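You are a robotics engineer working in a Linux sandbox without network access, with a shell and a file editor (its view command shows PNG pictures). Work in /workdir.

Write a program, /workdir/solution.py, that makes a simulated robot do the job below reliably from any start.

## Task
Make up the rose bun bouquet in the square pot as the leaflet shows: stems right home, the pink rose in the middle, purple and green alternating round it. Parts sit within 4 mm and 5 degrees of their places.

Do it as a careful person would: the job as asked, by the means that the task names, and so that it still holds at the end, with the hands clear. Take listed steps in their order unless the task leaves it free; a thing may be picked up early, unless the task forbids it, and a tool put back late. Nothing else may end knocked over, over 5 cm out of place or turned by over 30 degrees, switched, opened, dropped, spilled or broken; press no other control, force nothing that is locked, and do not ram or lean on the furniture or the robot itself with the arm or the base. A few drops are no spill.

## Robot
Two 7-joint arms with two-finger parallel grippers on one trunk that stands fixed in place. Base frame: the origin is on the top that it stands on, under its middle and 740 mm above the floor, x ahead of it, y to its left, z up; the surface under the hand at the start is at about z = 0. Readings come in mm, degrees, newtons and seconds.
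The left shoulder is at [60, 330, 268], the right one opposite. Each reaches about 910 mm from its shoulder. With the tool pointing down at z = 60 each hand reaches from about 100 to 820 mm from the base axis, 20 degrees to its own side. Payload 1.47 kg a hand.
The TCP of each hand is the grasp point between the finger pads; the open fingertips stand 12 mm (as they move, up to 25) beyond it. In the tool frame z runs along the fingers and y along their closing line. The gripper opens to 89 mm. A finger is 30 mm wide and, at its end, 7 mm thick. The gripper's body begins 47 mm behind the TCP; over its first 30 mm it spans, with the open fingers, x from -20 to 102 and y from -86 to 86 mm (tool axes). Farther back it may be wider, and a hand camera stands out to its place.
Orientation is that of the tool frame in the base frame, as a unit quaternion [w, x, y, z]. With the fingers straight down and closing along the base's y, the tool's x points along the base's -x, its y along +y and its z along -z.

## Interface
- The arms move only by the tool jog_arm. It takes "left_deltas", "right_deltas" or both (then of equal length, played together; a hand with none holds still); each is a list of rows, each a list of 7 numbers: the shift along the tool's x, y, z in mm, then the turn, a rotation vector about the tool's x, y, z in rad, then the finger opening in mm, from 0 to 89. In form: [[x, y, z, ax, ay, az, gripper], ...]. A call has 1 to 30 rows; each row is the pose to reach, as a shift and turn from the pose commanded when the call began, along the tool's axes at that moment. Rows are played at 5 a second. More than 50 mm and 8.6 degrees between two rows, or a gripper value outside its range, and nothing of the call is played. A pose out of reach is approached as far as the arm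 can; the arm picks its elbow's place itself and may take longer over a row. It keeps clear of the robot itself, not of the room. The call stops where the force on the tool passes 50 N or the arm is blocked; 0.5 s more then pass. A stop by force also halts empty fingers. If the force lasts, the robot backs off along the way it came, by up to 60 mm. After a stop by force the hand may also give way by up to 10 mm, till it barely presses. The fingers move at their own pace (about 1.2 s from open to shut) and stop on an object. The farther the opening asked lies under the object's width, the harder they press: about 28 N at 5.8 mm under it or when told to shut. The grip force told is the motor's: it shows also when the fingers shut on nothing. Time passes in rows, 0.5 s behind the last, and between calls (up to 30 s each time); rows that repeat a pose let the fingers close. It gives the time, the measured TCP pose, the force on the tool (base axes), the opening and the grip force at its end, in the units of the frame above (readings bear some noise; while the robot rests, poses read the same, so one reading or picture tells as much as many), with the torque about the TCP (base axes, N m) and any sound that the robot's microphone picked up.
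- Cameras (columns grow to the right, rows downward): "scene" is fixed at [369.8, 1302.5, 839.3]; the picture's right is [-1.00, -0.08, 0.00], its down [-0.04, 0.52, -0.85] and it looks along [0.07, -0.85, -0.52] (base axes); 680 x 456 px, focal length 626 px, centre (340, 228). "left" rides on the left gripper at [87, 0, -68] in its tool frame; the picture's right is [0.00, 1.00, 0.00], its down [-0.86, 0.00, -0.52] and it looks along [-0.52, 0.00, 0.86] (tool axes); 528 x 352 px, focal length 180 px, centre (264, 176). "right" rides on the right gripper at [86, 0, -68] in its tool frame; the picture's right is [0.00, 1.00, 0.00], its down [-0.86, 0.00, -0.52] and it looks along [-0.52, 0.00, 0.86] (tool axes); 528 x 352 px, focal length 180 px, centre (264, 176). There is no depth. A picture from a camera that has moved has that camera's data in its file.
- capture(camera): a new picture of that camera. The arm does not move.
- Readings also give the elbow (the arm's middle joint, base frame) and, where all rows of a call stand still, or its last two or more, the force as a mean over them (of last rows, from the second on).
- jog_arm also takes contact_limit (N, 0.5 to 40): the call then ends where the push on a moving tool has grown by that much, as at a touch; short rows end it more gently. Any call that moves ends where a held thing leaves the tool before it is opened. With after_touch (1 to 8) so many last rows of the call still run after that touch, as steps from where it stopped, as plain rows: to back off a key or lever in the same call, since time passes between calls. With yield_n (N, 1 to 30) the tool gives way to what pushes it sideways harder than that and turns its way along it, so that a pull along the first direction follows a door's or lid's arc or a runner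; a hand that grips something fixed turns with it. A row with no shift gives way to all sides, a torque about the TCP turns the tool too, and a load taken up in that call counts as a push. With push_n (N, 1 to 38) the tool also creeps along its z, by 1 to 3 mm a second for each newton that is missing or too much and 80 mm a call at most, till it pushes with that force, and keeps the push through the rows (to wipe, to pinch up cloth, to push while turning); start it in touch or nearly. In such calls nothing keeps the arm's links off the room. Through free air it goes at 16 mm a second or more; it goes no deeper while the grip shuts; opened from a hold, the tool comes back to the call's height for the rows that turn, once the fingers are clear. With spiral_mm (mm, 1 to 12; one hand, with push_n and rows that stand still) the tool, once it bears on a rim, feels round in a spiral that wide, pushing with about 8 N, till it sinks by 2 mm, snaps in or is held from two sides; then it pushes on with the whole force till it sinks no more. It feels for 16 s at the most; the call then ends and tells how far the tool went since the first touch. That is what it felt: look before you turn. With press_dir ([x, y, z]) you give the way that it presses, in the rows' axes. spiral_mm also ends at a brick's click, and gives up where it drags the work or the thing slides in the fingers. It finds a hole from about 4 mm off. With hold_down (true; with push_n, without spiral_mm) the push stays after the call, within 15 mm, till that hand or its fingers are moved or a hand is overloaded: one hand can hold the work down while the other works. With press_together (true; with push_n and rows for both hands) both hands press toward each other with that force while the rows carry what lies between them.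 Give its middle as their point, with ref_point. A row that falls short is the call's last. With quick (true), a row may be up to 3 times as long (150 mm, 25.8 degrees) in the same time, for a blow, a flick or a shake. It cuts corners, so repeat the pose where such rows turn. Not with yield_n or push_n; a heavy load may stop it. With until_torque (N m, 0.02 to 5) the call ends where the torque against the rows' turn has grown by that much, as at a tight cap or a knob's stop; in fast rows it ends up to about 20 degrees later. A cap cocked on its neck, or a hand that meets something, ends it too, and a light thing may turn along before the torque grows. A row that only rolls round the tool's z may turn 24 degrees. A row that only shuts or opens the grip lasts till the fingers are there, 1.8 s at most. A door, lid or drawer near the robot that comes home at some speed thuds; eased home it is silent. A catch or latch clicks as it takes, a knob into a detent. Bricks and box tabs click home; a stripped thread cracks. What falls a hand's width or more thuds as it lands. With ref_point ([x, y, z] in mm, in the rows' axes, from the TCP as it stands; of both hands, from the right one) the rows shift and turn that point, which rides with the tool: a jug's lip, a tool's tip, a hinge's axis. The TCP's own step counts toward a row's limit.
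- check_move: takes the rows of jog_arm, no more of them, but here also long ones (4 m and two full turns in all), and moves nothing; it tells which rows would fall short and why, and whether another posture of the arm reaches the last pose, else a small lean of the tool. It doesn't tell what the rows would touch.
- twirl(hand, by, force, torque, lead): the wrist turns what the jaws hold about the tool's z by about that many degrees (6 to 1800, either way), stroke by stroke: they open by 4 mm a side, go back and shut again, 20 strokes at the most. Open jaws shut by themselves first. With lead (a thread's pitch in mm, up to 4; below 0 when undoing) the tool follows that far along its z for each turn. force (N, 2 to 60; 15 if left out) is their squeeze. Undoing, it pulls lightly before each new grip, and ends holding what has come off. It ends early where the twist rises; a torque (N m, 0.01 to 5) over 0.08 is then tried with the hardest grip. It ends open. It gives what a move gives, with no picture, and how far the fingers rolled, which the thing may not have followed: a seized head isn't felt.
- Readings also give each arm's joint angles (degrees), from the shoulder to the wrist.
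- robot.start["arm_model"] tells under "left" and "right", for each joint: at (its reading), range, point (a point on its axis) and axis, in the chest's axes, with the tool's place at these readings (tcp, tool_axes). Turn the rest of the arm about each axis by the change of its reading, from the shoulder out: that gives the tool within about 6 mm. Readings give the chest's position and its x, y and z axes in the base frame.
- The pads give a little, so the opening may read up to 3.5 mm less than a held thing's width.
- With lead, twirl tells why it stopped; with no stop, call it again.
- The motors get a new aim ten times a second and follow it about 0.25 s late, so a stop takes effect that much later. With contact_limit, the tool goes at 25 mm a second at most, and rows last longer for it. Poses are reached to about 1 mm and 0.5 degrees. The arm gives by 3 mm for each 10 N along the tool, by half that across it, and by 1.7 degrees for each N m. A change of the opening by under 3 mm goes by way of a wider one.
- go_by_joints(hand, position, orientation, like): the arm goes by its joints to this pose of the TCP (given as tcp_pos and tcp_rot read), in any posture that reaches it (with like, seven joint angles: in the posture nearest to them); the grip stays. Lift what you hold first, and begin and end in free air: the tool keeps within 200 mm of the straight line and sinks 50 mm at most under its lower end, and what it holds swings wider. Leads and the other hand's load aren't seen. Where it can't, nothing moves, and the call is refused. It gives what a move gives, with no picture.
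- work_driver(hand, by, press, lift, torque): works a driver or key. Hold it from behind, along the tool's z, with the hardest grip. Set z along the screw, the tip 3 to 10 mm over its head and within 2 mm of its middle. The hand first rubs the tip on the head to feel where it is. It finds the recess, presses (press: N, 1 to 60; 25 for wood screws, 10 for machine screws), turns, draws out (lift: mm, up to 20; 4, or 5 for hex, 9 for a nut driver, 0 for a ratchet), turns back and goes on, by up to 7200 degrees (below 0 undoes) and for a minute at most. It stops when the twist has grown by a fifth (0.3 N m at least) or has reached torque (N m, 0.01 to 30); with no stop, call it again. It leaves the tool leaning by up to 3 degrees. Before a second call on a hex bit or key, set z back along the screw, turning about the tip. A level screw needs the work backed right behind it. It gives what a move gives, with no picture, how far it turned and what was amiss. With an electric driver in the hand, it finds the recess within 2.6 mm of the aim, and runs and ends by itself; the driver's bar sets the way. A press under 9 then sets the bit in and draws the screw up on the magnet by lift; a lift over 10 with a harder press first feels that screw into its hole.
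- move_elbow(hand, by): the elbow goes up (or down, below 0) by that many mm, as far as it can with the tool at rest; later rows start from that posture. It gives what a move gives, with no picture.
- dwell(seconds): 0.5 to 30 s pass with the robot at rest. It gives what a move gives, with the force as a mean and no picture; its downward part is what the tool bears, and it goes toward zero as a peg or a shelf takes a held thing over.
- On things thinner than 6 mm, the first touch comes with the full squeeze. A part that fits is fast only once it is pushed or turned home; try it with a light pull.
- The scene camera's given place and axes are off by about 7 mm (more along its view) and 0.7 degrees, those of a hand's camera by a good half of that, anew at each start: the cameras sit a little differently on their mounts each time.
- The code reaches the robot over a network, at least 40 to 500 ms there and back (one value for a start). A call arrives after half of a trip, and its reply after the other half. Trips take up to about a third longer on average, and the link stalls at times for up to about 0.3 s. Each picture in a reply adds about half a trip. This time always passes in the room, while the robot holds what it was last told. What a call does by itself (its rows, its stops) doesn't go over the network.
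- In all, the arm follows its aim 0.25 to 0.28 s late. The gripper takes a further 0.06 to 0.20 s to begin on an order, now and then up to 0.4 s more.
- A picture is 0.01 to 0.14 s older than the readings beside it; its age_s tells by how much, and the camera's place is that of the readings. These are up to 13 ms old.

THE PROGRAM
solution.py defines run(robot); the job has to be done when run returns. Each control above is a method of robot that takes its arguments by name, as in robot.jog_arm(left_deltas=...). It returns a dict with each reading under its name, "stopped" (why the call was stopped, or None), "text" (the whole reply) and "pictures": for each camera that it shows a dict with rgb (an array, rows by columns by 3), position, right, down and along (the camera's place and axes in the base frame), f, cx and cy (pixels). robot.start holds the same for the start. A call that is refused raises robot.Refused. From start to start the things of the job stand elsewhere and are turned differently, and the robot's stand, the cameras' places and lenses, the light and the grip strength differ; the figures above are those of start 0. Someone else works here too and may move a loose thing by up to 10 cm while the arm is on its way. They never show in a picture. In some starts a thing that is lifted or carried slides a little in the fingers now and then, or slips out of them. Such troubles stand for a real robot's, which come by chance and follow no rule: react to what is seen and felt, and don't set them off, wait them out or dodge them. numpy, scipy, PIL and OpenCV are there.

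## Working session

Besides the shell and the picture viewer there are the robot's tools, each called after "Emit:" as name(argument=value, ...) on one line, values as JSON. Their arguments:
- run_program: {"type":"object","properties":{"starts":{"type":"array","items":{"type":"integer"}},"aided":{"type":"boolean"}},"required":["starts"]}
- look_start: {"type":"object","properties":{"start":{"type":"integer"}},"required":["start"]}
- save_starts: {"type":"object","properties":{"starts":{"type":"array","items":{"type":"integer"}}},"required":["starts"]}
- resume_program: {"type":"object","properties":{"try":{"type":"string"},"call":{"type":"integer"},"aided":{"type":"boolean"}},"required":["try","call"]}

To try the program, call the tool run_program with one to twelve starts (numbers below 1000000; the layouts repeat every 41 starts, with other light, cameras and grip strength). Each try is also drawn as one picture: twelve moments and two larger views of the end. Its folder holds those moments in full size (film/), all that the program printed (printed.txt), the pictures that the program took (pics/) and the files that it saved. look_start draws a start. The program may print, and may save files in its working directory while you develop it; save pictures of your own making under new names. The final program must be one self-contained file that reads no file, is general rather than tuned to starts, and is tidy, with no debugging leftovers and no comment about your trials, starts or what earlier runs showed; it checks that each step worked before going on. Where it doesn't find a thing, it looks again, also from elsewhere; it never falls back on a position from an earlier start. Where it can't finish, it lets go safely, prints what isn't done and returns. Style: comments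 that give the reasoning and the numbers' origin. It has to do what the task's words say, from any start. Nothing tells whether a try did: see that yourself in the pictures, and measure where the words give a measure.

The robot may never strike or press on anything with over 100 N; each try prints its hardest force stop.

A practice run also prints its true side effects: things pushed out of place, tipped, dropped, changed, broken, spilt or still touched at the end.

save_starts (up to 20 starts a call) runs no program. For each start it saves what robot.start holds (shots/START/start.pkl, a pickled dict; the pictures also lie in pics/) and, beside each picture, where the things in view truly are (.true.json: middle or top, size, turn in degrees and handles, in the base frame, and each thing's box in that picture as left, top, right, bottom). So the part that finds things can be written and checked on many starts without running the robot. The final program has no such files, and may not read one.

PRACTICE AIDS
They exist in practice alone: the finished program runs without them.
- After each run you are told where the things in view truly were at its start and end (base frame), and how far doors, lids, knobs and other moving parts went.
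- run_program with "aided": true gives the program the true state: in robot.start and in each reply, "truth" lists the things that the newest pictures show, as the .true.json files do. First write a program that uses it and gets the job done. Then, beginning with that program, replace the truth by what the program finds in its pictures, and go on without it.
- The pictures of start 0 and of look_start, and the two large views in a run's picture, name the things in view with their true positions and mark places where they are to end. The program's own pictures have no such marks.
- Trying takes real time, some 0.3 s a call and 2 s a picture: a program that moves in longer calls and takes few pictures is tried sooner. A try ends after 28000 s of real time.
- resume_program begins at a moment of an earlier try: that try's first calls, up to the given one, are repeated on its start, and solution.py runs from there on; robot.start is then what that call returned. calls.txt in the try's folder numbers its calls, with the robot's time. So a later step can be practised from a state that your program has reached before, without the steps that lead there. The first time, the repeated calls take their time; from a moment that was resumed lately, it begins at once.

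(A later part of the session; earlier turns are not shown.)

```bash
cd /workdir; cat src/a_head.py src/b_solids.py src/c_parts.py
```

```text
"""Make up the rose bun bouquet: holder into the pot, four stems, four roses, the pink rose.

Lengths are in mm, angles in radians, places in the base frame unless a comment says otherwise.
"""
from collections import namedtuple
from contextlib import suppress
from itertools import islice, product

import cv2
import numpy as np
from scipy import ndimage
from scipy.optimize import least_squares
from scipy.sparse.csgraph import connected_components
from scipy.spatial import cKDTree
from scipy.spatial.transform import Rotation

HANDS = ("left", "right")
UP = np.array([0.0, 0.0, 1.0])
DEG = np.pi / 180


class Trouble(Exception):
    """A step did not work out, and things may no longer be where they were: look round anew."""


class Hitch(Trouble):
    """A step did not work out, but all is still where it is thought to be: try it another way."""


# ------------------------------------------------------------------ geometry

def unit(v):
    v = np.asarray(v, float)
    return v / np.maximum(np.linalg.norm(v, axis=-1, keepdims=True), 1e-9)


def dist(a, b):
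    return np.linalg.norm(np.asarray(a) - b, axis=-1)


def angle_between(a, b):
    return np.arccos(np.clip((unit(a) * unit(b)).sum(-1), -1, 1))


def heading(angle):
    angle = np.asarray(angle, float)
    return np.stack([np.cos(angle), np.sin(angle), 0 * angle], -1)


def turn(vector):
    """Rotation matrix (or a stack of them) from a rotation vector."""
    return Rotation.from_rotvec(vector).as_matrix()


def turn_of(R):
    return Rotation.from_matrix(R).as_rotvec()


def frame(z, x_hint=None):
    """Axes with the given z, and x as near to the hint as may be."""
    z = unit(z)
    if x_hint is None:
        x_hint = np.where(np.abs(z[..., 2:]) > 0.9, [1.0, 0, 0], UP)
    x = unit(x_hint - z * (z * x_hint).sum(-1, keepdims=True))
    z = np.broadcast_to(z, x.shape)
    return np.stack([x, np.cross(z, x), z], -1)


def pose(p=(0, 0, 0), R=np.eye(3)):
    """4 x 4 pose (or a stack of them)."""
    p, R = np.asarray(p, float), np.asarray(R, float)
    T = np.zeros(np.broadcast_shapes(p.shape[:-1], R.shape[:-2]) + (4, 4))
    T[..., :3, :3], T[..., :3, 3], T[..., 3, 3] = R, p, 1
    return T


def inverse(T):
    R = np.swapaxes(T[..., :3, :3], -1, -2)
    return pose(-(R @ T[..., :3, 3:])[..., 0], R)


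def carry(T, points):
    """Points given in the frame T, in the frame that T is given in."""
    points = np.asarray(points, float)
    if points.ndim == 1:
        return T[..., :3, :3] @ points + T[..., :3, 3]
    return points @ np.swapaxes(T[..., :3, :3], -1, -2) + T[..., None, :3, 3]


def shifted(T, by):
    return pose(T[..., :3, 3] + by, T[..., :3, :3])


def ring(radius, z, n=48):
    return heading(np.arange(n) * 2 * np.pi / n) * radius + z * UP


def lathe(*profile):
    """Points on a convex body of revolution, from (z, radius) pairs."""
    return np.vstack([ring(r, z, 48 if r > 6 else 16) for z, r in profile])


def square(half_x, half_y, z, corner=0.0):
    """Points round a rectangle with rounded corners."""
    arc = heading(np.linspace(0, np.pi / 2, 5))[:, :2] * corner + [half_x - corner, half_y - corner]
    xy = np.vstack([arc * s for s in ((1, 1), (-1, 1), (-1, -1), (1, -1))])
    return np.c_[xy, np.full(len(xy), z)]


def chain(a, b, n, radius):
    """n balls (x, y, z, radius) from a to b."""
    return np.c_[np.linspace(a, b, n), np.full(n, radius)]


def carry_balls(T, balls):
    centres = carry(T, balls[:, :3])
    return np.concatenate([centres, np.broadcast_to(balls[:, 3:], centres.shape[:-1] + (1,))], -1)


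# ------------------------------------------------------------------ obstacles
# The robot and what it holds are sets of balls; an obstacle tells its distance from points.

FAR = 40.0  # clearances beyond this are all as good as each other


class Box:
    def __init__(self, T, half):
        self.T, self.half = T, np.asarray(half, float)
        reach = np.abs(T[:3, :3]) @ self.half
        self.low, self.high = T[:3, 3] - reach, T[:3, 3] + reach

    def excess(self, local):
        return np.abs(local) - self.half

    def distance(self, points):
        d = self.excess((points - self.T[:3, 3]) @ self.T[:3, :3])
        return np.linalg.norm(np.maximum(d, 0), axis=1) + np.minimum(d.max(1), 0)

    def hides(self, points, eye):
        """Which of the points lie behind the box, seen from the eye."""
        a, b = carry(inverse(self.T), eye), carry(inverse(self.T), points)
        crossings = (np.array([[-self.half], [self.half]]) - a) / (b - a + 1e-9)
        return crossings.min(0).max(1) < np.minimum(crossings.max(0).min(1), 1)


class Cylinder(Box):
    """Round the z axis of T, from z0 to z1."""

    def __init__(self, T, z0, z1, radius):
        super().__init__(T @ pose(UP * (z0 + z1) / 2), (radius, radius, (z1 - z0) / 2))

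    def excess(self, local):
        return np.c_[np.hypot(local[:, 0], local[:, 1]), np.abs(local[:, 2])] - self.half[1:]


class Convex:
    """What lies behind all the planes (normal, offset); one plane makes a half space."""

    def __init__(self, normals, offsets, corners=None):
        self.normals, self.offsets = np.array(normals, float), np.array(offsets, float)
        self.low = np.full(3, -1e5) if corners is None else corners.min(0)
        self.high = np.full(3, 1e5) if corners is None else corners.max(0)

    def distance(self, points):
        return (points @ self.normals.T - self.offsets).max(1)


class Balls:
    def __init__(self, balls):
        self.centres, self.radii = balls[:, :3], balls[:, 3]
        self.low = (self.centres - balls[:, 3:]).min(0)
        self.high = (self.centres + balls[:, 3:]).max(0)
        self.tree = cKDTree(self.centres) if np.ptp(self.radii) == 0 else None

    def distance(self, points):
        if self.tree is not None:
            return self.tree.query(points)[0] - self.radii[0]
        squares = ((points ** 2).sum(1)[:, None] - 2 * points @ self.centres.T
                   + (self.centres ** 2).sum(1))
        return (np.sqrt(np.maximum(squares, 0)) - self.radii).min(1)


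class Blanket(Convex):
    """Everything under a height, but for a well round each arm's foot."""

    def __init__(self, height, feet):
        super().__init__([UP], [height])
        self.feet = feet

    def distance(self, points):
        well = 240 - dist(points[:, None, :2], self.feet[:, :2]).min(1)
        return np.maximum(super().distance(points), np.minimum(well, points[:, 2] - 170))


def rod(a, b, radius):
    a = np.array(a, float)
    return Cylinder(pose(a, frame(b - a)), 0, dist(a, b), radius)


def clearance(balls, solids, far=FAR):
    """Least distance of each set of balls (n, m, 4) from the solids, but no more than far."""
    least = np.full(balls.shape[:2], float(far))
    if balls.size:
        centres, radii = balls[..., :3], balls[..., 3]
        low = (centres - balls[..., 3:]).min(0) - far
        high = (centres + balls[..., 3:]).max(0) + far
        for solid in solids:
            near = np.flatnonzero(((low < solid.high) & (high > solid.low)).all(1))
            if len(near):
                d = solid.distance(centres[:, near].reshape(-1, 3)).reshape(len(balls), -1)
                least[:, near] = np.minimum(least[:, near], d - radii[:, near])
    return least.min(1, initial=far)


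def gaps_at(points, solids, far=FAR):
    return clearance(np.c_[points, np.zeros(len(points))][:, None], solids, far)


# ------------------------------------------------------------------ the parts
# Sizes are measured by fitting outlines to calibrated pictures. Each part's frame has its origin
# in the middle of its lower end and z along its axis.

QUARTERS = pose(R=turn(np.outer(np.radians([0, 90, 180, 270]), UP)))
POT_TOP, POT_FLOOR = 87.0, 46.0
RACK_HALF, BOARD_HALF, LEAFLET_HALF = (160, 35, 20), (115, 85, 4), (210, 96.5, 132.5)
RACK_PITCH, LEAFLET_LEAN = 83.5, 27 * DEG
STEM_LENGTH, HOLDER_TOP, CUP_DEPTH = 115.0, 162.5, 13.0

# The sockets' mouths: they lean out toward the corners of the holder's plate.
SOCKET_TILT, SOCKET_DEPTH = 22.5 * DEG, 31.0
SOCKETS = (QUARTERS @ pose(R=turn(45 * DEG * UP)) @ pose([31.1, 0, 43.8], turn([0, SOCKET_TILT, 0])))
STEM_SEATS = SOCKETS @ pose(-SOCKET_DEPTH * UP)
IN_CUP, ON_TOP = pose((STEM_LENGTH - CUP_DEPTH) * UP), pose((HOLDER_TOP - CUP_DEPTH) * UP)
IN_POT = pose(POT_FLOOR * UP)

# A leaf's middle line and half width, as (radius, half width, z); one grows toward each side.
LEAF = np.array([(12, 1, 10), (21.5, 6, 47.8), (29.2, 10.7, 65.6), (41.7, 16.6, 85),
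                 (53.1, 16.9, 92.8), (65.9, 10.9, 95.2), (76.5, 2, 92.2)])


def cup_shape(rim):
    return lathe((rim, 26.3), (rim - 13.3, 25), (rim - 22.7, 7))


def cup_bulk(rim):
    """Cylinders (z0, z1, radius) round a cup; the fingers measure it as 54.6 mm across."""
    return [(rim - 14, rim, 27.3), (rim - 19, rim, 20), (rim - 27, rim, 10)]


def cup_balls(rim):
    return np.vstack([np.c_[ring(21, rim - 6.5, 16), np.full(16, 7)], [(0, 0, rim - 12, 14)]])


def spins(step):
    return pose(R=turn(np.outer(np.radians(np.arange(0, 360, step)), UP)))


def finger_tip(width):
    """How far the tips stand beyond the TCP: the fingers swing on links 55 mm long."""
    return np.sqrt(55 ** 2 - (width / 2 - 9) ** 2) - 30.0


# T: the tool's pose in the part's frame; exact: whether the camera then sees the part's lower end
# and what it goes into, as is needed to fit it. The other grasps only serve to lay a part out anew.
Grasp = namedtuple("Grasp", "T width past cost exact")


def grasp(lean, height, past, width, cost, exact, spin=0.0, roll=0.0):
    """A way to hold a part.

    The tool leans from the part's axis by so many degrees (above 0: with its camera toward the
    part's lower end), aims at the axis at that height, and its fingertips reach so far past it.
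    It is turned round the part's axis by spin, and round its own by roll.
    """
    R = turn(spin * DEG * UP) @ turn([0, lean * DEG, 0]) @ np.diag([1.0, -1, -1]) @ turn(roll * DEG * UP)
    return Grasp(pose(height * UP + (past - finger_tip(width)) * R[:, 2], R), width, past, cost, exact)


def varied(held, rng):
    """A grasp a little beside that one: the pads are 30 mm wide, and 4 mm past the middle still holds."""
    aim = pose((finger_tip(held.width) - held.past) * UP)
    tilt = pose(R=turn(rng.uniform(-1, 1, 3) * np.radians([5, 12, 10])))
    shift = pose([rng.uniform(-8, 8), 0, -rng.uniform() * max(held.past - 4, 0)])
    return held._replace(T=held.T @ aim @ tilt @ shift @ inverse(aim), cost=held.cost + 2, exact=False)


class Part:
    """A loose thing. shape: convex pieces as cameras see it; bulk and balls: as arms avoid it.

    symmetry: the turns that leave it the same; depth: how far it goes into what takes it up;
    entry: how long its straight way there is; squeeze: how far under its width the fingers are sent;
    push: the force (N) that takes it home; spare: from how far over its place it will drop home;
    rests: the poses in which it can be laid down.
    """
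    roughness = 0.0  # mm by which the real outline strays from the shape's
    heavy = False  # whether its weight swings it round in the fingers when they tilt by some 30 degrees
    symmetry = spins(10)
    squeeze = 20.0  # the full grip
    push, spare = 6.0, 0.0
    rests = [pose()]

    def __init__(self, T, colour=None):
        self.T, self.colour = T, colour or self.colour
        self.seat = None  # once it is fitted, its pose in the holder's frame
        self.checked = False  # whether it has been seen to sit there
        self.share = 1.0  # how much of its outline was seen when it was found

    def moved_to(self, T):
        return type(self)(T, self.colour)

    @property
    def centre(self):
        return carry(self.T, self.middle * UP)

    @property
    def tilt(self):
        return angle_between(self.T[:3, 2], UP)

    def pieces(self):
        return [carry(self.T, piece) for piece in self.shape]

    def solids(self):
        return [Cylinder(self.T, *sizes) for sizes in self.bulk]


class Pot(Part):
    name, colour, middle = "pot", "white", 50.0
    shape = [np.vstack([square(44.2, 44.2, 0, 7.5), square(50.1, 50.1, 86, 7.5)])]
    balls = np.array([(0, 0, 44, 44.0)])
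    marks = np.vstack([ring(60, POT_TOP, 8), ring(50, 0, 4)])
    symmetry = QUARTERS
    # It is wider than the fingers open, so they pinch the middle of a wall, which leans out by 4 degrees.
    grasps = [held._replace(T=pose([0, 48, 70], turn([-4 * DEG, 0, 0])) @ held.T)
              for held in (grasp(0, 0, 0, 3, 0, False), grasp(0, 0, 0, 3, 0, False, roll=180))]

    def solids(self):
        return [Box(self.T @ pose(UP * POT_TOP / 2), (50, 50, POT_TOP / 2))]


class Stem(Part):
    name, colour, middle = "stem", "stem", 100.0
    shape = [cup_shape(STEM_LENGTH), lathe((92.3, 7), (83.7, 3.35)),
             lathe((0, 2), (3, 3.35), (90, 3.35))]
    bulk = cup_bulk(STEM_LENGTH) + [(0, 90, 3.3)]
    balls = np.vstack([cup_balls(STEM_LENGTH), chain(3 * UP, 87 * UP, 13, 3.3)])
    marks = np.vstack([ring(24, STEM_LENGTH, 5), np.outer([10, 40, 70], UP)])
    depth, entry, push = SOCKET_DEPTH, 110.0, 12.0
    # Loose, it lies on its tip and on the rim of its cup.
    rests = [pose([-57, 0, 2.8], turn([0, 77.7 * DEG, 0]))]
    # Across the cup where possible; by the rod when the cup is hemmed in or lies face down; and where
    # both lie against something, by the top of the cup, between its rim and its back.
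    grasps = ([grasp(lean, 108.5, 11, 53, abs(lean - 30) / 40, True) for lean in (0, 15, 25, 35, 45, 58)]
              + [grasp(lean, 108.5, 11, 53, 0.5, False) for lean in (78, 100, -60, -78, -100, -120)]
              + [grasp(lean, height, past, 7, cost, False) for lean in (62, 78, 98, -62, -78, -98)
                 for height, past, cost in ((55, 7, 1.5), (66, 4, 2), (30, 4, 2.5)) if height < 60 or abs(lean) > 70]
              + [grasp(lean, 50, 5, 7, 2, False) for lean in (-115, -135, -150)]
              + [grasp(78, 102.4, -17, 15.5, 2.5, False, roll=roll) for roll in (90, -90)])


class Holder(Part):
    name, colour, middle = "holder", "stem", 95.0
    leaves = [carry(T, np.vstack([LEAF[i:i + 2], LEAF[i:i + 2] * [1, -1, 1]]))
              for T in QUARTERS for i in range(len(LEAF) - 1)]
    shape = [cup_shape(HOLDER_TOP), lathe((12, 4.2), (142, 4.2)),
             np.vstack([square(41.8, 41.8, 2.2, 6), square(41.8, 41.8, 11.7, 6)])] + leaves
    bulk = cup_bulk(HOLDER_TOP) + [(0, 140, 4.2), (0, 47, 39)]
    leaf_points = np.vstack([carry(T, p * [1, side, 1]) for T in QUARTERS for side in (-0.85, 0, 0.85)
                             for p in (LEAF[1:], (LEAF[1:] + LEAF[:-1]) / 2)])
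    leaf_balls = np.c_[leaf_points, np.full(len(leaf_points), 4)]
    balls = np.vstack([cup_balls(HOLDER_TOP), chain(25 * UP, 135 * UP, 8, 6), leaf_balls[::3]]
                      + [carry_balls(T, chain((36, -36, 6), (36, 24, 6), 6, 6)) for T in QUARTERS])
    marks = np.vstack([ring(24, HOLDER_TOP, 4), ring(66, 96, 4)])
    symmetry, depth, entry, heavy = QUARTERS, POT_TOP - POT_FLOOR, 80.0, True
    # The cup has twelve flats, one toward each leaf.
    grasps = [grasp(lean, HOLDER_TOP - 6.5, 11, 53, abs(lean) / 10, abs(lean) < 45, spin)
              for lean in (0, 20, -20, 40, 65) for spin in (0, 30, 60)]

    def solids(self):
        return super().solids() + [Box(self.T @ pose(6 * UP), (42, 42, 6)),
                                   Balls(carry_balls(self.T, self.leaf_balls))]


class Rose(Part):
    middle, roughness = 19.0, 1.5
    shape = [lathe((0, 18.4), (6, 19.8), (17, 20.9), (26, 19.7), (37, 12.8), (41.3, 7.5))]
    bulk = [(0, 30, 23.5), (0, 41, 16)]
    balls = np.vstack([np.c_[ring(13, 8, 8), np.full(8, 8)], [(0, 0, 22, 22)]])
    marks = np.vstack([ring(18, 20, 5), 40 * UP])
    depth, entry = CUP_DEPTH, 70.0
    # Where the hand cannot stand it quite upright, it is let go on the edge of its base and rights itself.
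    # A hand turns it by a quarter turn at the most, so from its head it goes onto its side first.
    rests = [pose(), pose(5.7 * UP, turn([0, 18 * DEG, 0])), pose([-19, 0, 24], turn([0, 95 * DEG, 0]))]
    # Fallen over, it lies on its side or on its upper petals, or stands on its head.
    tumbles = np.vstack([spins(15) @ pose(R=turn([0, tilt * DEG, 0])) for tilt in (75, 115)]
                        + [pose(R=turn([0, np.pi, 0]))[None]])
    # Dark creases run between the petals of its crown; its base and the petal round that are smooth.
    crown = np.vstack([ring(4, 40, 8), ring(8, 39, 12), ring(12, 36, 16)])
    smooth = np.vstack([ring(5, 0, 6), ring(12, 0, 12), ring(19.5, 5, 16), ring(20.5, 11, 16)])
    squeeze = 4.5  # 11 to 18 N: enough for a bun, and gentle on it
    # It is widest 25 mm up and is lost if it slides down that far, so the fingertips reach as low as
    # the rim of its cup lets them. If it slides up instead, they meet that rim first.
    spare = 8.0
    grasps = ([grasp(lean, 13.5 + abs(lean) / 6.5, 0, 46.8, abs(lean) / 12, True) for lean in (0, 14, -14, 26, -26)]
              + [grasp(lean, 24, 8, 46.8, 3, False) for lean in (42, -42, 58, -58, -72)]
              + [grasp(lean, 22, 4, 46.8, 3, False) for lean in (128, -145)]
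              # Where it lies hemmed in, any way across it will do to get it out.
              + [grasp(90, 20, 8, 42 if abs(roll) == 90 else 46.8, 8, False, roll=roll)
                 for roll in (0, 45, 90, 135, 180, -135, -90, -45)])

    @property
    def name(self):
        return self.colour + " rose"


def leaflet_solid(T, margin):
    """An A3 card that leans back on its foot; it faces the frame's -y."""
    half_x, half_y, top = np.multiply(LEAFLET_HALF, (1, 1, 2))
    face = np.array([0, -np.cos(LEAFLET_LEAN), np.sin(LEAFLET_LEAN)])
    normals = np.array([face, (1, 0, 0), (-1, 0, 0), (0, 1, 0), (0, -1, 0), UP]) @ T[:3, :3].T
    offsets = np.array([-half_y * face[1], half_x + 12, half_x + 12, half_y, half_y, top]) + margin
    box = Box(T @ pose(UP * top / 2), np.add(LEAFLET_HALF, margin + 12))
    return Convex(normals, offsets + normals @ T[:3, 3], np.array([box.low, box.high]))
```

```bash
cd /workdir; cat src/d_arm.py src/e_view.py
```

```text
# ------------------------------------------------------------------ the robot's body
# Sizes come from the data sheet and from pictures of one arm taken by the other.

OPEN = 89.0
MOST_LEAN = 50 * DEG  # further back than this, go_by_joints swings the elbow aside of its own accord
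CAMERA = pose([86.5, 0, -67.5],
              Rotation.from_matrix(np.array([[0, 1, 0], [-0.856, 0, -0.517],
                                             [-0.517, 0, 0.856]]).T).as_matrix())

# The mast between the arms: foot, plate, leaning pole, head.
MAST = [Cylinder(pose(), 0, 75, 55), Box(pose([-20, 0, 85]), (95, 34, 20)),
        rod([-5, 0, 100], [-150, 0, 720], 24), Box(pose([-110, 0, 820]), (130, 90, 130))]
MAST_BALLS = np.vstack([chain([0, 0, 35], [0, 0, 60], 2, 55), chain([50, 0, 88], [-90, 0, 88], 5, 32),
                        chain([-5, 0, 100], [-150, 0, 720], 20, 26)])

# Balls on the left arm's links 1 to 6 with all joints at zero, from its foot; the right arm is
# its mirror image.
LINK_BALLS = [
    [(0, -10, 268, 62)],
    [(0, -82, 268, 56), (0, -85, 330, 50), (0, -72, 392, 54), (0, -8, 405, 58)],
    [(3, 0, 470, 54), (30, 0, 525, 56), (52, -10, 561, 58)],
    [(52, 75, 561, 56), (20, 75, 615, 52), (-15, 62, 660, 54), (-25, 0, 675, 58)],
    [(-25, 0, 745, 52), (-25, 30, 800, 48), (-25, 62, 850, 44), (-25, 62, 904, 50)],
    [(-25, 0, 904, 52), (-65, 0, 893, 50), (-101, 0, 890, 52), (-101, 0, 945, 45)]]


def hand_balls(width):
    """The gripper at this opening, in its tool frame."""
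    tip, inner = finger_tip(width), width / 2
    joint = np.array([inner + 10, tip - 46])
    knee = np.array([np.interp(width, [0, 50, OPEN], [46, 67, 80]),
                     np.interp(width, [0, 50, OPEN], [-42, -52, -67])])
    side = [(x, inner + 3.6, tip - back, 3.8) for x in (-12, -4, 4, 12)
            for back in (3.5, 11, 19, 27, 35)]
    side += [(x, inner + 7, tip, 0) for x in (-15, 15)] + [(x, inner, tip, 0) for x in (-15, 15)]
    side += [(x, inner + 9, tip - back, 5.5) for x in (-4, 4) for back in (16, 26, 36)]
    side += [(x, *joint, 10) for x in (-7, 7)] + [(0, *knee, 11), (0, *(joint + knee) / 2, 11)]
    side += [(x, y, -63, 18) for x in (-7, 18) for y in (12, 37)]
    side += [(2, 23, -90, 34), (0, 18, -125, 39), (0, 42, -163, 13)]
    middle = [(0, 0, -165, 42), (-44, 0, -90, 22), (-44, 0, -110, 22),
              (94, 0, -82, 22), (70, 0, -101, 12), (50, 0, -114, 12)]
    return np.vstack([side, np.multiply(side, [1, -1, 1, 1]), middle])


class Arm:
    """Kinematics of one arm from the model in robot.start; all methods take stacks."""

    def __init__(self, start, hand):
        model, chest = start["arm_model"][hand], np.array(start["chest position"], float)
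        self.low, self.high = np.radians(model["range"]).T
        self.points, self.axes = np.array(model["point"]) + chest, unit(model["axis"])
        self.tool = pose(model["tcp"] + chest,
                         Rotation.from_matrix(np.transpose(model["tool_axes"])).as_matrix())
        # Restate the model with all joints at zero, where LINK_BALLS are given.
        links = self.links(-np.radians([model["at"]]))[0]
        self.points = np.array([carry(T, p) for T, p in zip(links, self.points)])
        self.axes = np.array([T[:3, :3] @ a for T, a in zip(links, self.axes)])
        self.tool = links[6] @ self.tool
        self.foot = self.points[0] * [1, 1, 0]
        self.link_balls = [np.multiply(b, [1, np.sign(self.foot[1]), 1, 1]) + np.r_[self.foot, 0]
                           for b in LINK_BALLS]
        self.column = [Cylinder(pose(self.foot), 0, 250, 52), Cylinder(pose(self.foot), 0, 22, 68),
                       Box(pose(self.foot + [-75, 0, 35]), (35, 35, 35))]
        self.column_balls = chain(self.foot + 20 * UP, self.foot + 230 * UP, 7, 52)
        # A table of elbow-up postures gives the numerical solver its first guesses.
        rng = np.random.default_rng(0)
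        q = rng.uniform(self.low + 0.15, self.high - 0.15, (80000, 7))
        q[:, 1], q[:, 2] = rng.uniform(-1.3, 1.6, len(q)), rng.normal(0, 0.3, len(q))
        T = np.concatenate([self.forward(batch) for batch in np.split(q, 40)])
        useful = (T[:, 2, 3] > -50) & (T[:, 2, 3] < 600) & (T[:, 2, 2] < 0.5)
        self.guesses, self.guess_tree = q[useful], cKDTree(self.key(T[useful]))

    @staticmethod
    def key(T):
        return np.c_[T[:, :3, 3] - 200 * T[:, :3, 2], 200 * T[:, :3, 2], 120 * T[:, :3, 0]]

    def links(self, q):
        """(n, 7, 4, 4): how each link has moved from the model's posture."""
        T, out = np.eye(4), []
        for i, (axis, point) in enumerate(zip(self.axes, self.points)):
            K = np.cross(np.eye(3), axis)
            s, c = np.sin(q[:, i, None, None]), np.cos(q[:, i, None, None])
            R = np.eye(3) + s * K + (1 - c) * (K @ K)
            T = T @ pose(point - R @ point, R)
            out.append(T)
        return np.stack(out, 1)

    def forward(self, q):
        return self.links(np.atleast_2d(q))[:, 6] @ self.tool

    def track(self, T, q, rounds=12):
        """Postures near q that reach the poses T, and which of them do."""
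        q = np.array(q, float)
        live = np.arange(len(q))
        error = np.zeros(len(q))
        for k in range(rounds + 1):
            links = self.links(q[live])
            now = links[:, 6] @ self.tool
            # 300 mm of shift weigh as much as a radian of turn.
            e = np.c_[(T[live, :3, 3] - now[:, :3, 3]) / 300,
                      turn_of(T[live, :3, :3] @ now[:, :3, :3].swapaxes(1, 2))]
            error[live] = np.linalg.norm(e, axis=1)
            go_on = error[live] > 5e-4
            if k == rounds or not go_on.any():
                break
            live, links, now, e = live[go_on], links[go_on], now[go_on], e[go_on]
            axes = (links[..., :3, :3] @ self.axes[..., None])[..., 0]
            points = (links[..., :3, :3] @ self.points[..., None])[..., 0] + links[..., :3, 3]
            Jt = np.concatenate([np.cross(axes, now[:, None, :3, 3] - points) / 300, axes], 2)
            # A joint near its limit is left to rest; the spare seventh joint takes over.
            ease = np.clip(self.margins(q[live]) / 0.3, 0.05, 1)[..., None]
            step = (ease * Jt @ np.linalg.solve(Jt.swapaxes(1, 2) @ (ease * Jt) + 0.001 * np.eye(6),
                                                e[..., None]))[..., 0]
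            step *= np.minimum(1, 0.5 / np.abs(step).max(1))[:, None]
            q[live] = np.clip(q[live] + step, self.low + 0.07, self.high - 0.07)
        return q, error < 2e-3

    def margins(self, q):
        return np.minimum(q - self.low, self.high - q)

    def postures(self, T, tries=3):
        """Postures that reach the poses T: (index of the pose, posture) for each one found."""
        index = np.repeat(np.arange(len(T)), tries)
        if not len(T):
            return index, np.zeros((0, 7))
        nearest = self.guess_tree.query(self.key(T), tries)[1].ravel()
        q, ok = self.track(T[index], self.guesses[nearest], 18)
        return index[ok], q[ok]

    def in_reach(self, T):
        """A cheap test: the wrist's axis lies 247 mm behind the TCP, within 725 of the shoulder."""
        return dist(T[:, :3, 3] - 247 * T[:, :3, 2], self.points[0]) < 724

    def awkwardness(self, q):
        """Cost of a posture: turned or leant back, elbow aside, near a joint's limit, stretched, wrist flipped."""
        tight = np.maximum(0.3 - self.margins(q), 0)
        return (5 * np.maximum(np.abs(q[:, 0]) - 1.6, 0) + 2 * np.maximum(np.abs(q[:, 2]) - 0.3, 0)
                + 20 * np.maximum(-q[:, 1] - 0.85 * MOST_LEAN, 0) + 8 * tight.sum(1)
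                + 3 * np.maximum(0.9 - q[:, 3], 0) + 3 * np.clip(0.45 - q[:, 5], 0, 0.8))

    def balls(self, q):
        """(n, m, 4) balls of the links, from the shoulder out."""
        links = self.links(np.atleast_2d(q))
        return np.concatenate([carry_balls(links[:, i], b)
                               for i, b in enumerate(self.link_balls)], 1)

    def own_clearance(self, links, hand):
        """Of the hand (balls) and the forearm from this arm's own column and upper arm."""
        a, b = hand[..., :3], links[:, :8, :3]
        squares = (a ** 2).sum(2)[:, :, None] - 2 * a @ b.swapaxes(1, 2) + (b ** 2).sum(2)[:, None]
        # The housings' edges stand out of the balls by up to 8 mm.
        gaps = np.sqrt(squares.clip(0)) - hand[:, :, None, 3] - links[:, None, :8, 3] - 8
        return np.minimum(clearance(np.concatenate([links[:, 12:], hand], 1), self.column), gaps.min((1, 2)))


# ------------------------------------------------------------------ pictures

def ramp(x, zero, one):
    return np.clip((x - zero) / (one - zero), 0, 1)


# Colours are told by a = ln(red / green) and b = ln(blue / green), which shading leaves alone.
# With the wood balanced to WOOD, white lies at (0.04, -0.11), the stems' green at (-0.57, -0.62),
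# the green roses at (-0.15, -1.5), pink at (0.56, 0.02) and purple at (0.32, 0.42).
WOOD = np.array([0.27, -0.50])
LIKENESS = {
    "wood": lambda a, b, g: ramp(a - b, 0.38, 0.52) * ramp(a, 0.04, 0.12) * ramp(b, -0.14, -0.24)
    * ramp(g, 25, 40),
    "stem": lambda a, b, g: np.maximum(ramp(a, -0.05, -0.25) * ramp(b - 1.1 * a, -0.85, -0.55), thin_green(a, b, g)),
    "green": lambda a, b, g: ramp(b - 1.1 * a, -0.55, -0.9) * ramp(a, 0.12, 0.0),
    "pink": lambda a, b, g: ramp(a, 0.25, 0.42) * ramp(b, -0.3, -0.15) * ramp(a - b, 0.15, 0.32),
    "purple": lambda a, b, g: ramp(b, 0.05, 0.22) * ramp(a - b, 0.32, 0.15) * ramp(a, 0.03, 0.13),
    # Near the wood, purple turns reddish. This wider class finds its edges, but would not tell it from pink.
    "purplish": lambda a, b, g: ramp(b, -0.08, 0.1) * ramp(a - b, 0.55, 0.35) * ramp(a, 0.03, 0.13),
    # In the shade, white takes on some of the wood's colour.
    "white": lambda a, b, g: ramp(a - b, 0.7, 0.35) * ramp(a, -0.2, -0.08) * ramp(g, 15, 30),
    # A wall's fine detail stays under 0.006 of its brightness; the patterned floor has over 0.018.
    "plain": lambda a, b, g: ramp(roughness(g), 0.014, 0.008),
    "dot": lambda a, b, g: ramp(g / around(g), 0.9, 0.6)}


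def around(image):
    """The median of the 9 x 9 pixels round each pixel, for values from 1 to 255."""
    return cv2.medianBlur(image.clip(1, 255).astype(np.uint8), 9)


def thin_green(a, b, g):
    """From afar a rod blurs into the wood. It is still greener than what lies round it, and no lighter."""
    greener = around(100 * a + 100) / np.float32(100) - 1 - a
    return (ramp(greener, 0.08, 0.25) * ramp(g / around(g), 1.1, 0.95) * ramp(a, 0.3, 0.15)
            * ramp(b, -0.25, -0.35) * ramp(b - 1.1 * a, -1.1, -0.85))


class Camera:
    """What is learnt about one camera: its colour cast and how it really sits on its mount."""

    def __init__(self, picture, tcp=None):
        a, b, g = chroma(picture["rgb"], (0, 0))
        wood = (a - b > 0.45) & (a > 0.05) & (g > 40) & (g < 200)
        self.cast = np.median([a[wood], b[wood]], axis=1) - WOOD if wood.sum() > 2000 else (0, 0)
        self.mount = np.eye(4)
        # A hand camera's told place is off by a steady few mm against the reading of the TCP.
        self.offset = np.zeros(3)
        if tcp is not None:
            self.offset = tcp - View(picture, self).tool[:3, 3]


def chroma(rgb, cast):
    r, g, b = cv2.split(cv2.GaussianBlur(rgb.astype(np.float32), (0, 0), 0.6) + 4)
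    return np.log(r / g) - float(cast[0]), np.log(b / g) - float(cast[1]), g


def roughness(g):
    detail = np.abs(np.log(g / cv2.GaussianBlur(g, (0, 0), 2.5)))
    return cv2.medianBlur(np.minimum(1000 * detail, 255).astype(np.uint8), 21) / np.float32(1000)


def sample(image, uv, how=cv2.INTER_LINEAR):
    """The image's values at pixel places uv (..., 2); zero outside it."""
    flat = np.clip(uv.reshape(-1, 2), -1e4, 1e4)
    rows = np.zeros((len(flat) // 256 + 1, 256, 2), np.float32)
    rows.reshape(-1, 2)[:len(flat)] = flat
    values = cv2.remap(image, rows, None, how)
    return values.reshape((-1,) + image.shape[2:])[:len(flat)].reshape(uv.shape[:-1] + image.shape[2:])


def hand_outline(width):
    """Convex pieces of the gripper that its own camera sees, in the tool frame."""
    def block(x, y, z):
        return np.array(np.meshgrid(x, y, z)).reshape(3, -1).T

    tip, inner = finger_tip(width), width / 2
    side = [block((-16, 16), (inner, inner + 7), (tip - 42, tip)),
            block((-10, 10), (inner, inner + 14), (tip - 42, tip - 11)),
            np.vstack([block((-16, 16), (inner + 2, inner + 19), (tip - 38,)),
                       block((-16, 16), (0.6 * inner - 8, inner + 55), (-55,))])]
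    return side + [p * [1, -1, 1] for p in side] + [block((-24, 36), (-55, 55), (-75, -46))]


class View:
    """One picture with its camera.

    gripper: convex pieces of the hand that carries the camera, and of its load, in the tool frame.
    body: balls of the rest of the robot that may be in the way.
    """

    def __init__(self, picture, camera, gripper=(), body=()):
        axes = np.column_stack([picture["right"], picture["down"], picture["along"]])
        self.told = pose(picture["position"] + camera.offset, Rotation.from_matrix(axes).as_matrix())
        self.tool = self.told @ inverse(CAMERA)
        self.picture, self.rgb = picture, picture["rgb"]
        self.camera, self.gripper, self.body = camera, gripper, body
        # Pixel centres lie on whole numbers, half a pixel off the given centre's count.
        self.f, self.centre = picture["f"], np.array([picture["cx"], picture["cy"]]) - 0.5
        self.maps, self.drawn_for = {}, None

    @property
    def T(self):
        return self.told @ self.camera.mount

    @property
    def eye(self):
        return self.T[:3, 3]

    def local(self, points):
        T = self.T
        return (points - T[:3, 3]) @ T[:3, :3]

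    def project(self, points):
        p = self.local(points)
        return p[..., :2] / np.maximum(p[..., 2:], 1e-3) * self.f + self.centre

    def on_level(self, uv, z=0.0):
        """Where the rays through the pixels uv meet the level plane at height z."""
        T = self.T
        rays = np.c_[(uv - self.centre) / self.f, np.ones(len(uv))] @ T[:3, :3].T
        return T[:3, 3] + rays * (z - T[2, 3]) / np.minimum(rays[:, 2:], -1e-3)

    def like(self, colour):
        """0 to 1 for each pixel: how much it looks like that colour."""
        if colour not in self.maps:
            self.maps[colour] = np.uint8(255 * LIKENESS[colour](*chroma(self.rgb, self.camera.cast)))
        return self.maps[colour] / np.float32(255)

    def sight(self):
        """For each pixel, how far one sees before the robot is in the way; 0 on the own gripper."""
        if self.drawn_for is not self.camera.mount:
            far = np.full(self.rgb.shape[:2], 5000, np.float32)
            for ball in sorted(self.body, key=lambda ball: -dist(ball[:3], self.eye)):
                rim = carry(pose(ball[:3], frame(ball[:3] - self.eye)), ring(1.05 * ball[3], 0, 12))
                if self.local(rim)[:, 2].max() > 20:
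                    fill(far, self.project(rim), dist(ball[:3], self.eye))
            for piece in self.gripper:
                fill(far, self.project(carry(self.tool, piece)), 0)
            self.far = cv2.erode(far, np.ones((5, 5), np.uint8), borderValue=0)
            self.drawn_for = self.camera.mount
        return self.far

    def sees(self, points):
        """Which points are in the picture and not behind the robot."""
        return sample(self.sight(), self.project(points), cv2.INTER_NEAREST) > dist(points, self.eye)


def fill(image, uv, value):
    hull = cv2.convexHull(np.clip(uv * 8, -2e5, 2e5).astype(np.int32))
    cv2.fillConvexPoly(image, hull, value, shift=3)


def table_matches(views, cell=1.5):
    """Pixel pairs (view, uv, view, uv) that show the same spot of the table's grain.

    The pictures are laid flat on the table first, so that their patches look alike.
    """
    eyes = np.array([v.eye for v in views])
    low = eyes[:, :2].min(0) - 400
    size = tuple(((eyes[:, :2].max(0) + 400 - low) / cell).astype(int).tolist())

    def on_top(uv):
        return np.c_[low + cell * uv, np.zeros(len(uv))]

    flat = []
    for v in views:
        foot, radius = (v.eye[:2] - low) / cell, 1.37 * v.eye[2] / cell  # out to 54 degrees from the plumb line
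        spots = foot + ring(50, 0, 4)[:, :2] + 100 * v.T[:2, 2]
        warp = cv2.getPerspectiveTransform(np.float32(v.project(on_top(spots))), np.float32(spots))
        grey = cv2.warpPerspective(np.log(v.rgb[..., 1] + np.float32(8)), warp, size, flags=cv2.INTER_CUBIC)
        grain = cv2.GaussianBlur(grey, (0, 0), 1) - cv2.GaussianBlur(grey, (0, 0), 5)
        wood = np.uint8((v.like("wood") > 0.3) & (v.sight() > 4000))
        wood = cv2.warpPerspective(wood, warp, size, flags=cv2.INTER_NEAREST)
        wood &= cv2.circle(0 * wood, foot.astype(int).tolist(), int(radius), 1, -1)
        flat.append((np.uint8(np.clip(128 + 500 * grain, 0, 255)), cv2.erode(wood, np.ones((25, 25), np.uint8))))
    pairs = []
    for i, (image, wood) in enumerate(flat):
        for j, (other, other_wood) in enumerate(flat[:i]):
            if not (wood & other_wood).any():
                continue
            a = cv2.goodFeaturesToTrack(image, 120, 0.05, 12, mask=wood & other_wood, blockSize=15)
            if a is None:
                continue
            b, found, unlike = cv2.calcOpticalFlowPyrLK(image, other, a, None, winSize=(25, 25),
                                                        maxLevel=2)
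            good = (found[:, 0] == 1) & (unlike[:, 0] < 16)
            if good.sum() >= 4:
                a, b = on_top(a[good, 0]), on_top(b[good, 0])
                pairs.append((views[i], views[i].project(a), views[j], views[j].project(b)))
    return pairs


def calibrate(views):
    """Find how the hand cameras sit on their mounts: the table's grain must agree in all views.

    Returns the number of spots that agree within 0.6 mm for each camera.
    """
    cameras = list(dict.fromkeys(v.camera for v in views))
    x = np.concatenate([np.r_[c.mount[:3, 3], 300 * turn_of(c.mount[:3, :3])] for c in cameras])

    def misfit(x):
        for camera, m in zip(cameras, x.reshape(-1, 6)):
            camera.mount = pose(m[:3], turn(m[3:] / 300))
        # The last terms hold weakly to the told place, which is good to some 4 mm.
        return np.concatenate([(v.on_level(a) - w.on_level(b))[:, :2].ravel()
                               for v, a, w, b in pairs] + [x / 20])

    for scale in (2.0, 0.4):
        pairs = table_matches(views)
        x = least_squares(misfit, x, loss="cauchy", f_scale=scale, max_nfev=25).x
        misfit(x)
    return {c: sum((dist(v.on_level(a), w.on_level(b)) < 0.6).sum()
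                   for v, a, w, b in pairs if c in (v.camera, w.camera)) for c in cameras}


# ------------------------------------------------------------------ fitting a shape to pictures

def outline(view, pieces, alike, blockers):
    """Points on the outline of a union of convex pieces: places, pixels and outward normals.

    Left out are points against other pieces of the same colour (alike), and those behind the
    robot or behind one of the solids (blockers).
    """
    painted = np.zeros(view.rgb.shape[:2], np.uint8)
    found = [(np.zeros((0, 3)), np.zeros((0, 2)), np.zeros((0, 2)))]
    for i, piece in enumerate(pieces + alike):
        if view.local(piece)[:, 2].min() < 15:
            continue
        uv = view.project(piece)
        fill(painted, uv, 1)
        if i >= len(pieces) or np.ptp(uv, axis=0).max() > 1500:
            continue
        order = cv2.convexHull(uv.astype(np.float32), returnPoints=False)[:, 0]
        following = np.roll(order, -1)
        sides = uv[following] - uv[order]
        lengths = np.linalg.norm(sides, axis=1)
        at = np.arange(1.0, lengths.sum(), 2.0)
        k = np.searchsorted(np.cumsum(lengths), at)
        back = ((np.cumsum(lengths)[k] - at) / lengths[k])[:, None]
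        places = back * piece[order[k]] + (1 - back) * piece[following[k]]
        found.append((places, view.project(places), unit(sides[k, ::-1] * [1, -1])))
    places, uv, normals = (np.concatenate(column) for column in zip(*found))
    keep = view.sees(places)
    for out in (2, 3.5):
        keep &= sample(painted, uv + out * normals, cv2.INTER_NEAREST) == 0
    places, uv, normals = places[keep], uv[keep], normals[keep]
    steps = np.geomspace(2, 130, 14)[:, None]
    rays = places[:, None] + steps * unit(view.eye - places)[:, None]
    keep = clearance(np.dstack([rays, np.zeros(rays.shape[:2])]), blockers, 1) > 0
    return places[keep], uv[keep], normals[keep]


def find_edges(view, colour, uv, normals, reach):
    """How far out along each normal (pixels) the colour ends, and whether it clearly does."""
    steps = np.arange(-reach - 4, reach + 4.01, 0.5)
    lines = uv[:, None] + steps[:, None] * normals[:, None]
    like = sample(view.like("purplish" if colour == "purple" else colour), lines)
    drop = ndimage.correlate1d(like, [1, 1, 1, 0, 0, 0, -1, -1, -1], axis=1, mode="nearest") / 3
    best = 8 + (drop - 0.25 * np.abs(steps) / (reach + 1))[:, 8:-8].argmax(1)
    rows = np.arange(len(uv))[:, None]
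    clear = (drop[rows[:, 0], best] > 0.35) & (sample(view.sight(), lines)[rows[:, 0], best + 2] > 0)
    # Likeness is not linear in a blurred edge; the steepest change of the raw colour is.
    # Brightness counts less than hue there, since the wood's grain is mostly brightness.
    rgb = sample(view.rgb.astype(np.float32), lines)
    rgb -= 0.6 * rgb.mean(2, keepdims=True)
    change = rgb[rows[:, 0], best + 4] - rgb[rows[:, 0], best - 2]
    slope = np.gradient((rgb * change[:, None]).sum(2), axis=1)
    peak = best - 2 + slope[rows, best[:, None] + np.arange(-2, 4)].argmax(1)
    window = peak[:, None] + np.arange(-2, 3)
    weight = np.maximum(slope[rows, window] - 0.4 * slope[rows, peak[:, None]], 1e-9)
    return (weight * steps[window]).sum(1) / weight.sum(1), clear


# A fitted pose, how many points of the outline are in sight, and the share of them that lie on an edge.
Fit = namedtuple("Fit", "T seen share")


def fit(views, part, slack, axes, reaches, alike=(), blockers=()):
    """Move the part till its outline lies on its colour's edges in all the views.

    slack: how far its middle may be expected to shift (mm) and turn, along the given axes.
    reaches: how many pixels to search for the edges, round by round.
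    """
    prior = T = pose(part.centre, axes)
    within = inverse(T) @ part.T
    stiffness = np.diag(1 / np.square(slack))
    for reach in reaches:
        rows, gaps, strays, total = [], [], [], 0
        pieces = [carry(T @ within, piece) for piece in part.shape]
        for view in views:
            places, uv, normals = outline(view, pieces, list(alike), blockers)
            total += len(uv)
            if not len(uv):
                continue
            stray = part.roughness * view.f / dist(view.eye, T[:3, 3])  # in pixels
            gap, clear = find_edges(view, part.colour, uv, normals, reach + round(stray))
            p, n = view.local(places[clear]), normals[clear]
            pull = np.c_[n, -(n * p[:, :2]).sum(1) / p[:, 2]] * view.f / p[:, 2:]
            pull = pull @ view.T[:3, :3].T @ T[:3, :3]
            rows.append(np.c_[pull, np.cross(carry(inverse(T), places[clear]), pull)])
            gaps.append(gap[clear])
            strays.append(np.full(clear.sum(), stray))
        if sum(map(len, gaps)) < 8:
            return Fit(part.T, total, 0.0)
        J, gap, stray = map(np.concatenate, (rows, gaps, strays))
        off = inverse(T) @ prior
        off = np.r_[off[:3, 3], turn_of(off[:3, :3])]
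        step = np.zeros(6)
        for scale in np.geomspace(reach, max(reach / 4, 0.5), 5):
            # Neighbouring points err alike, so it takes several to count as one reading.
            weight = 1 / (1 + ((gap - J @ step) / (scale + 3 * stray)) ** 2) ** 2 / (2 + 4 * stray ** 2)
            step = np.linalg.solve(J.T * weight @ J + stiffness,
                                   J.T @ (weight * gap) + stiffness @ off)
        T = T @ pose(step[:3], turn(step[3:]))
    return Fit(T @ within, total, (np.abs(gap - J @ step) < 1.2 + stray).sum() / total)
```

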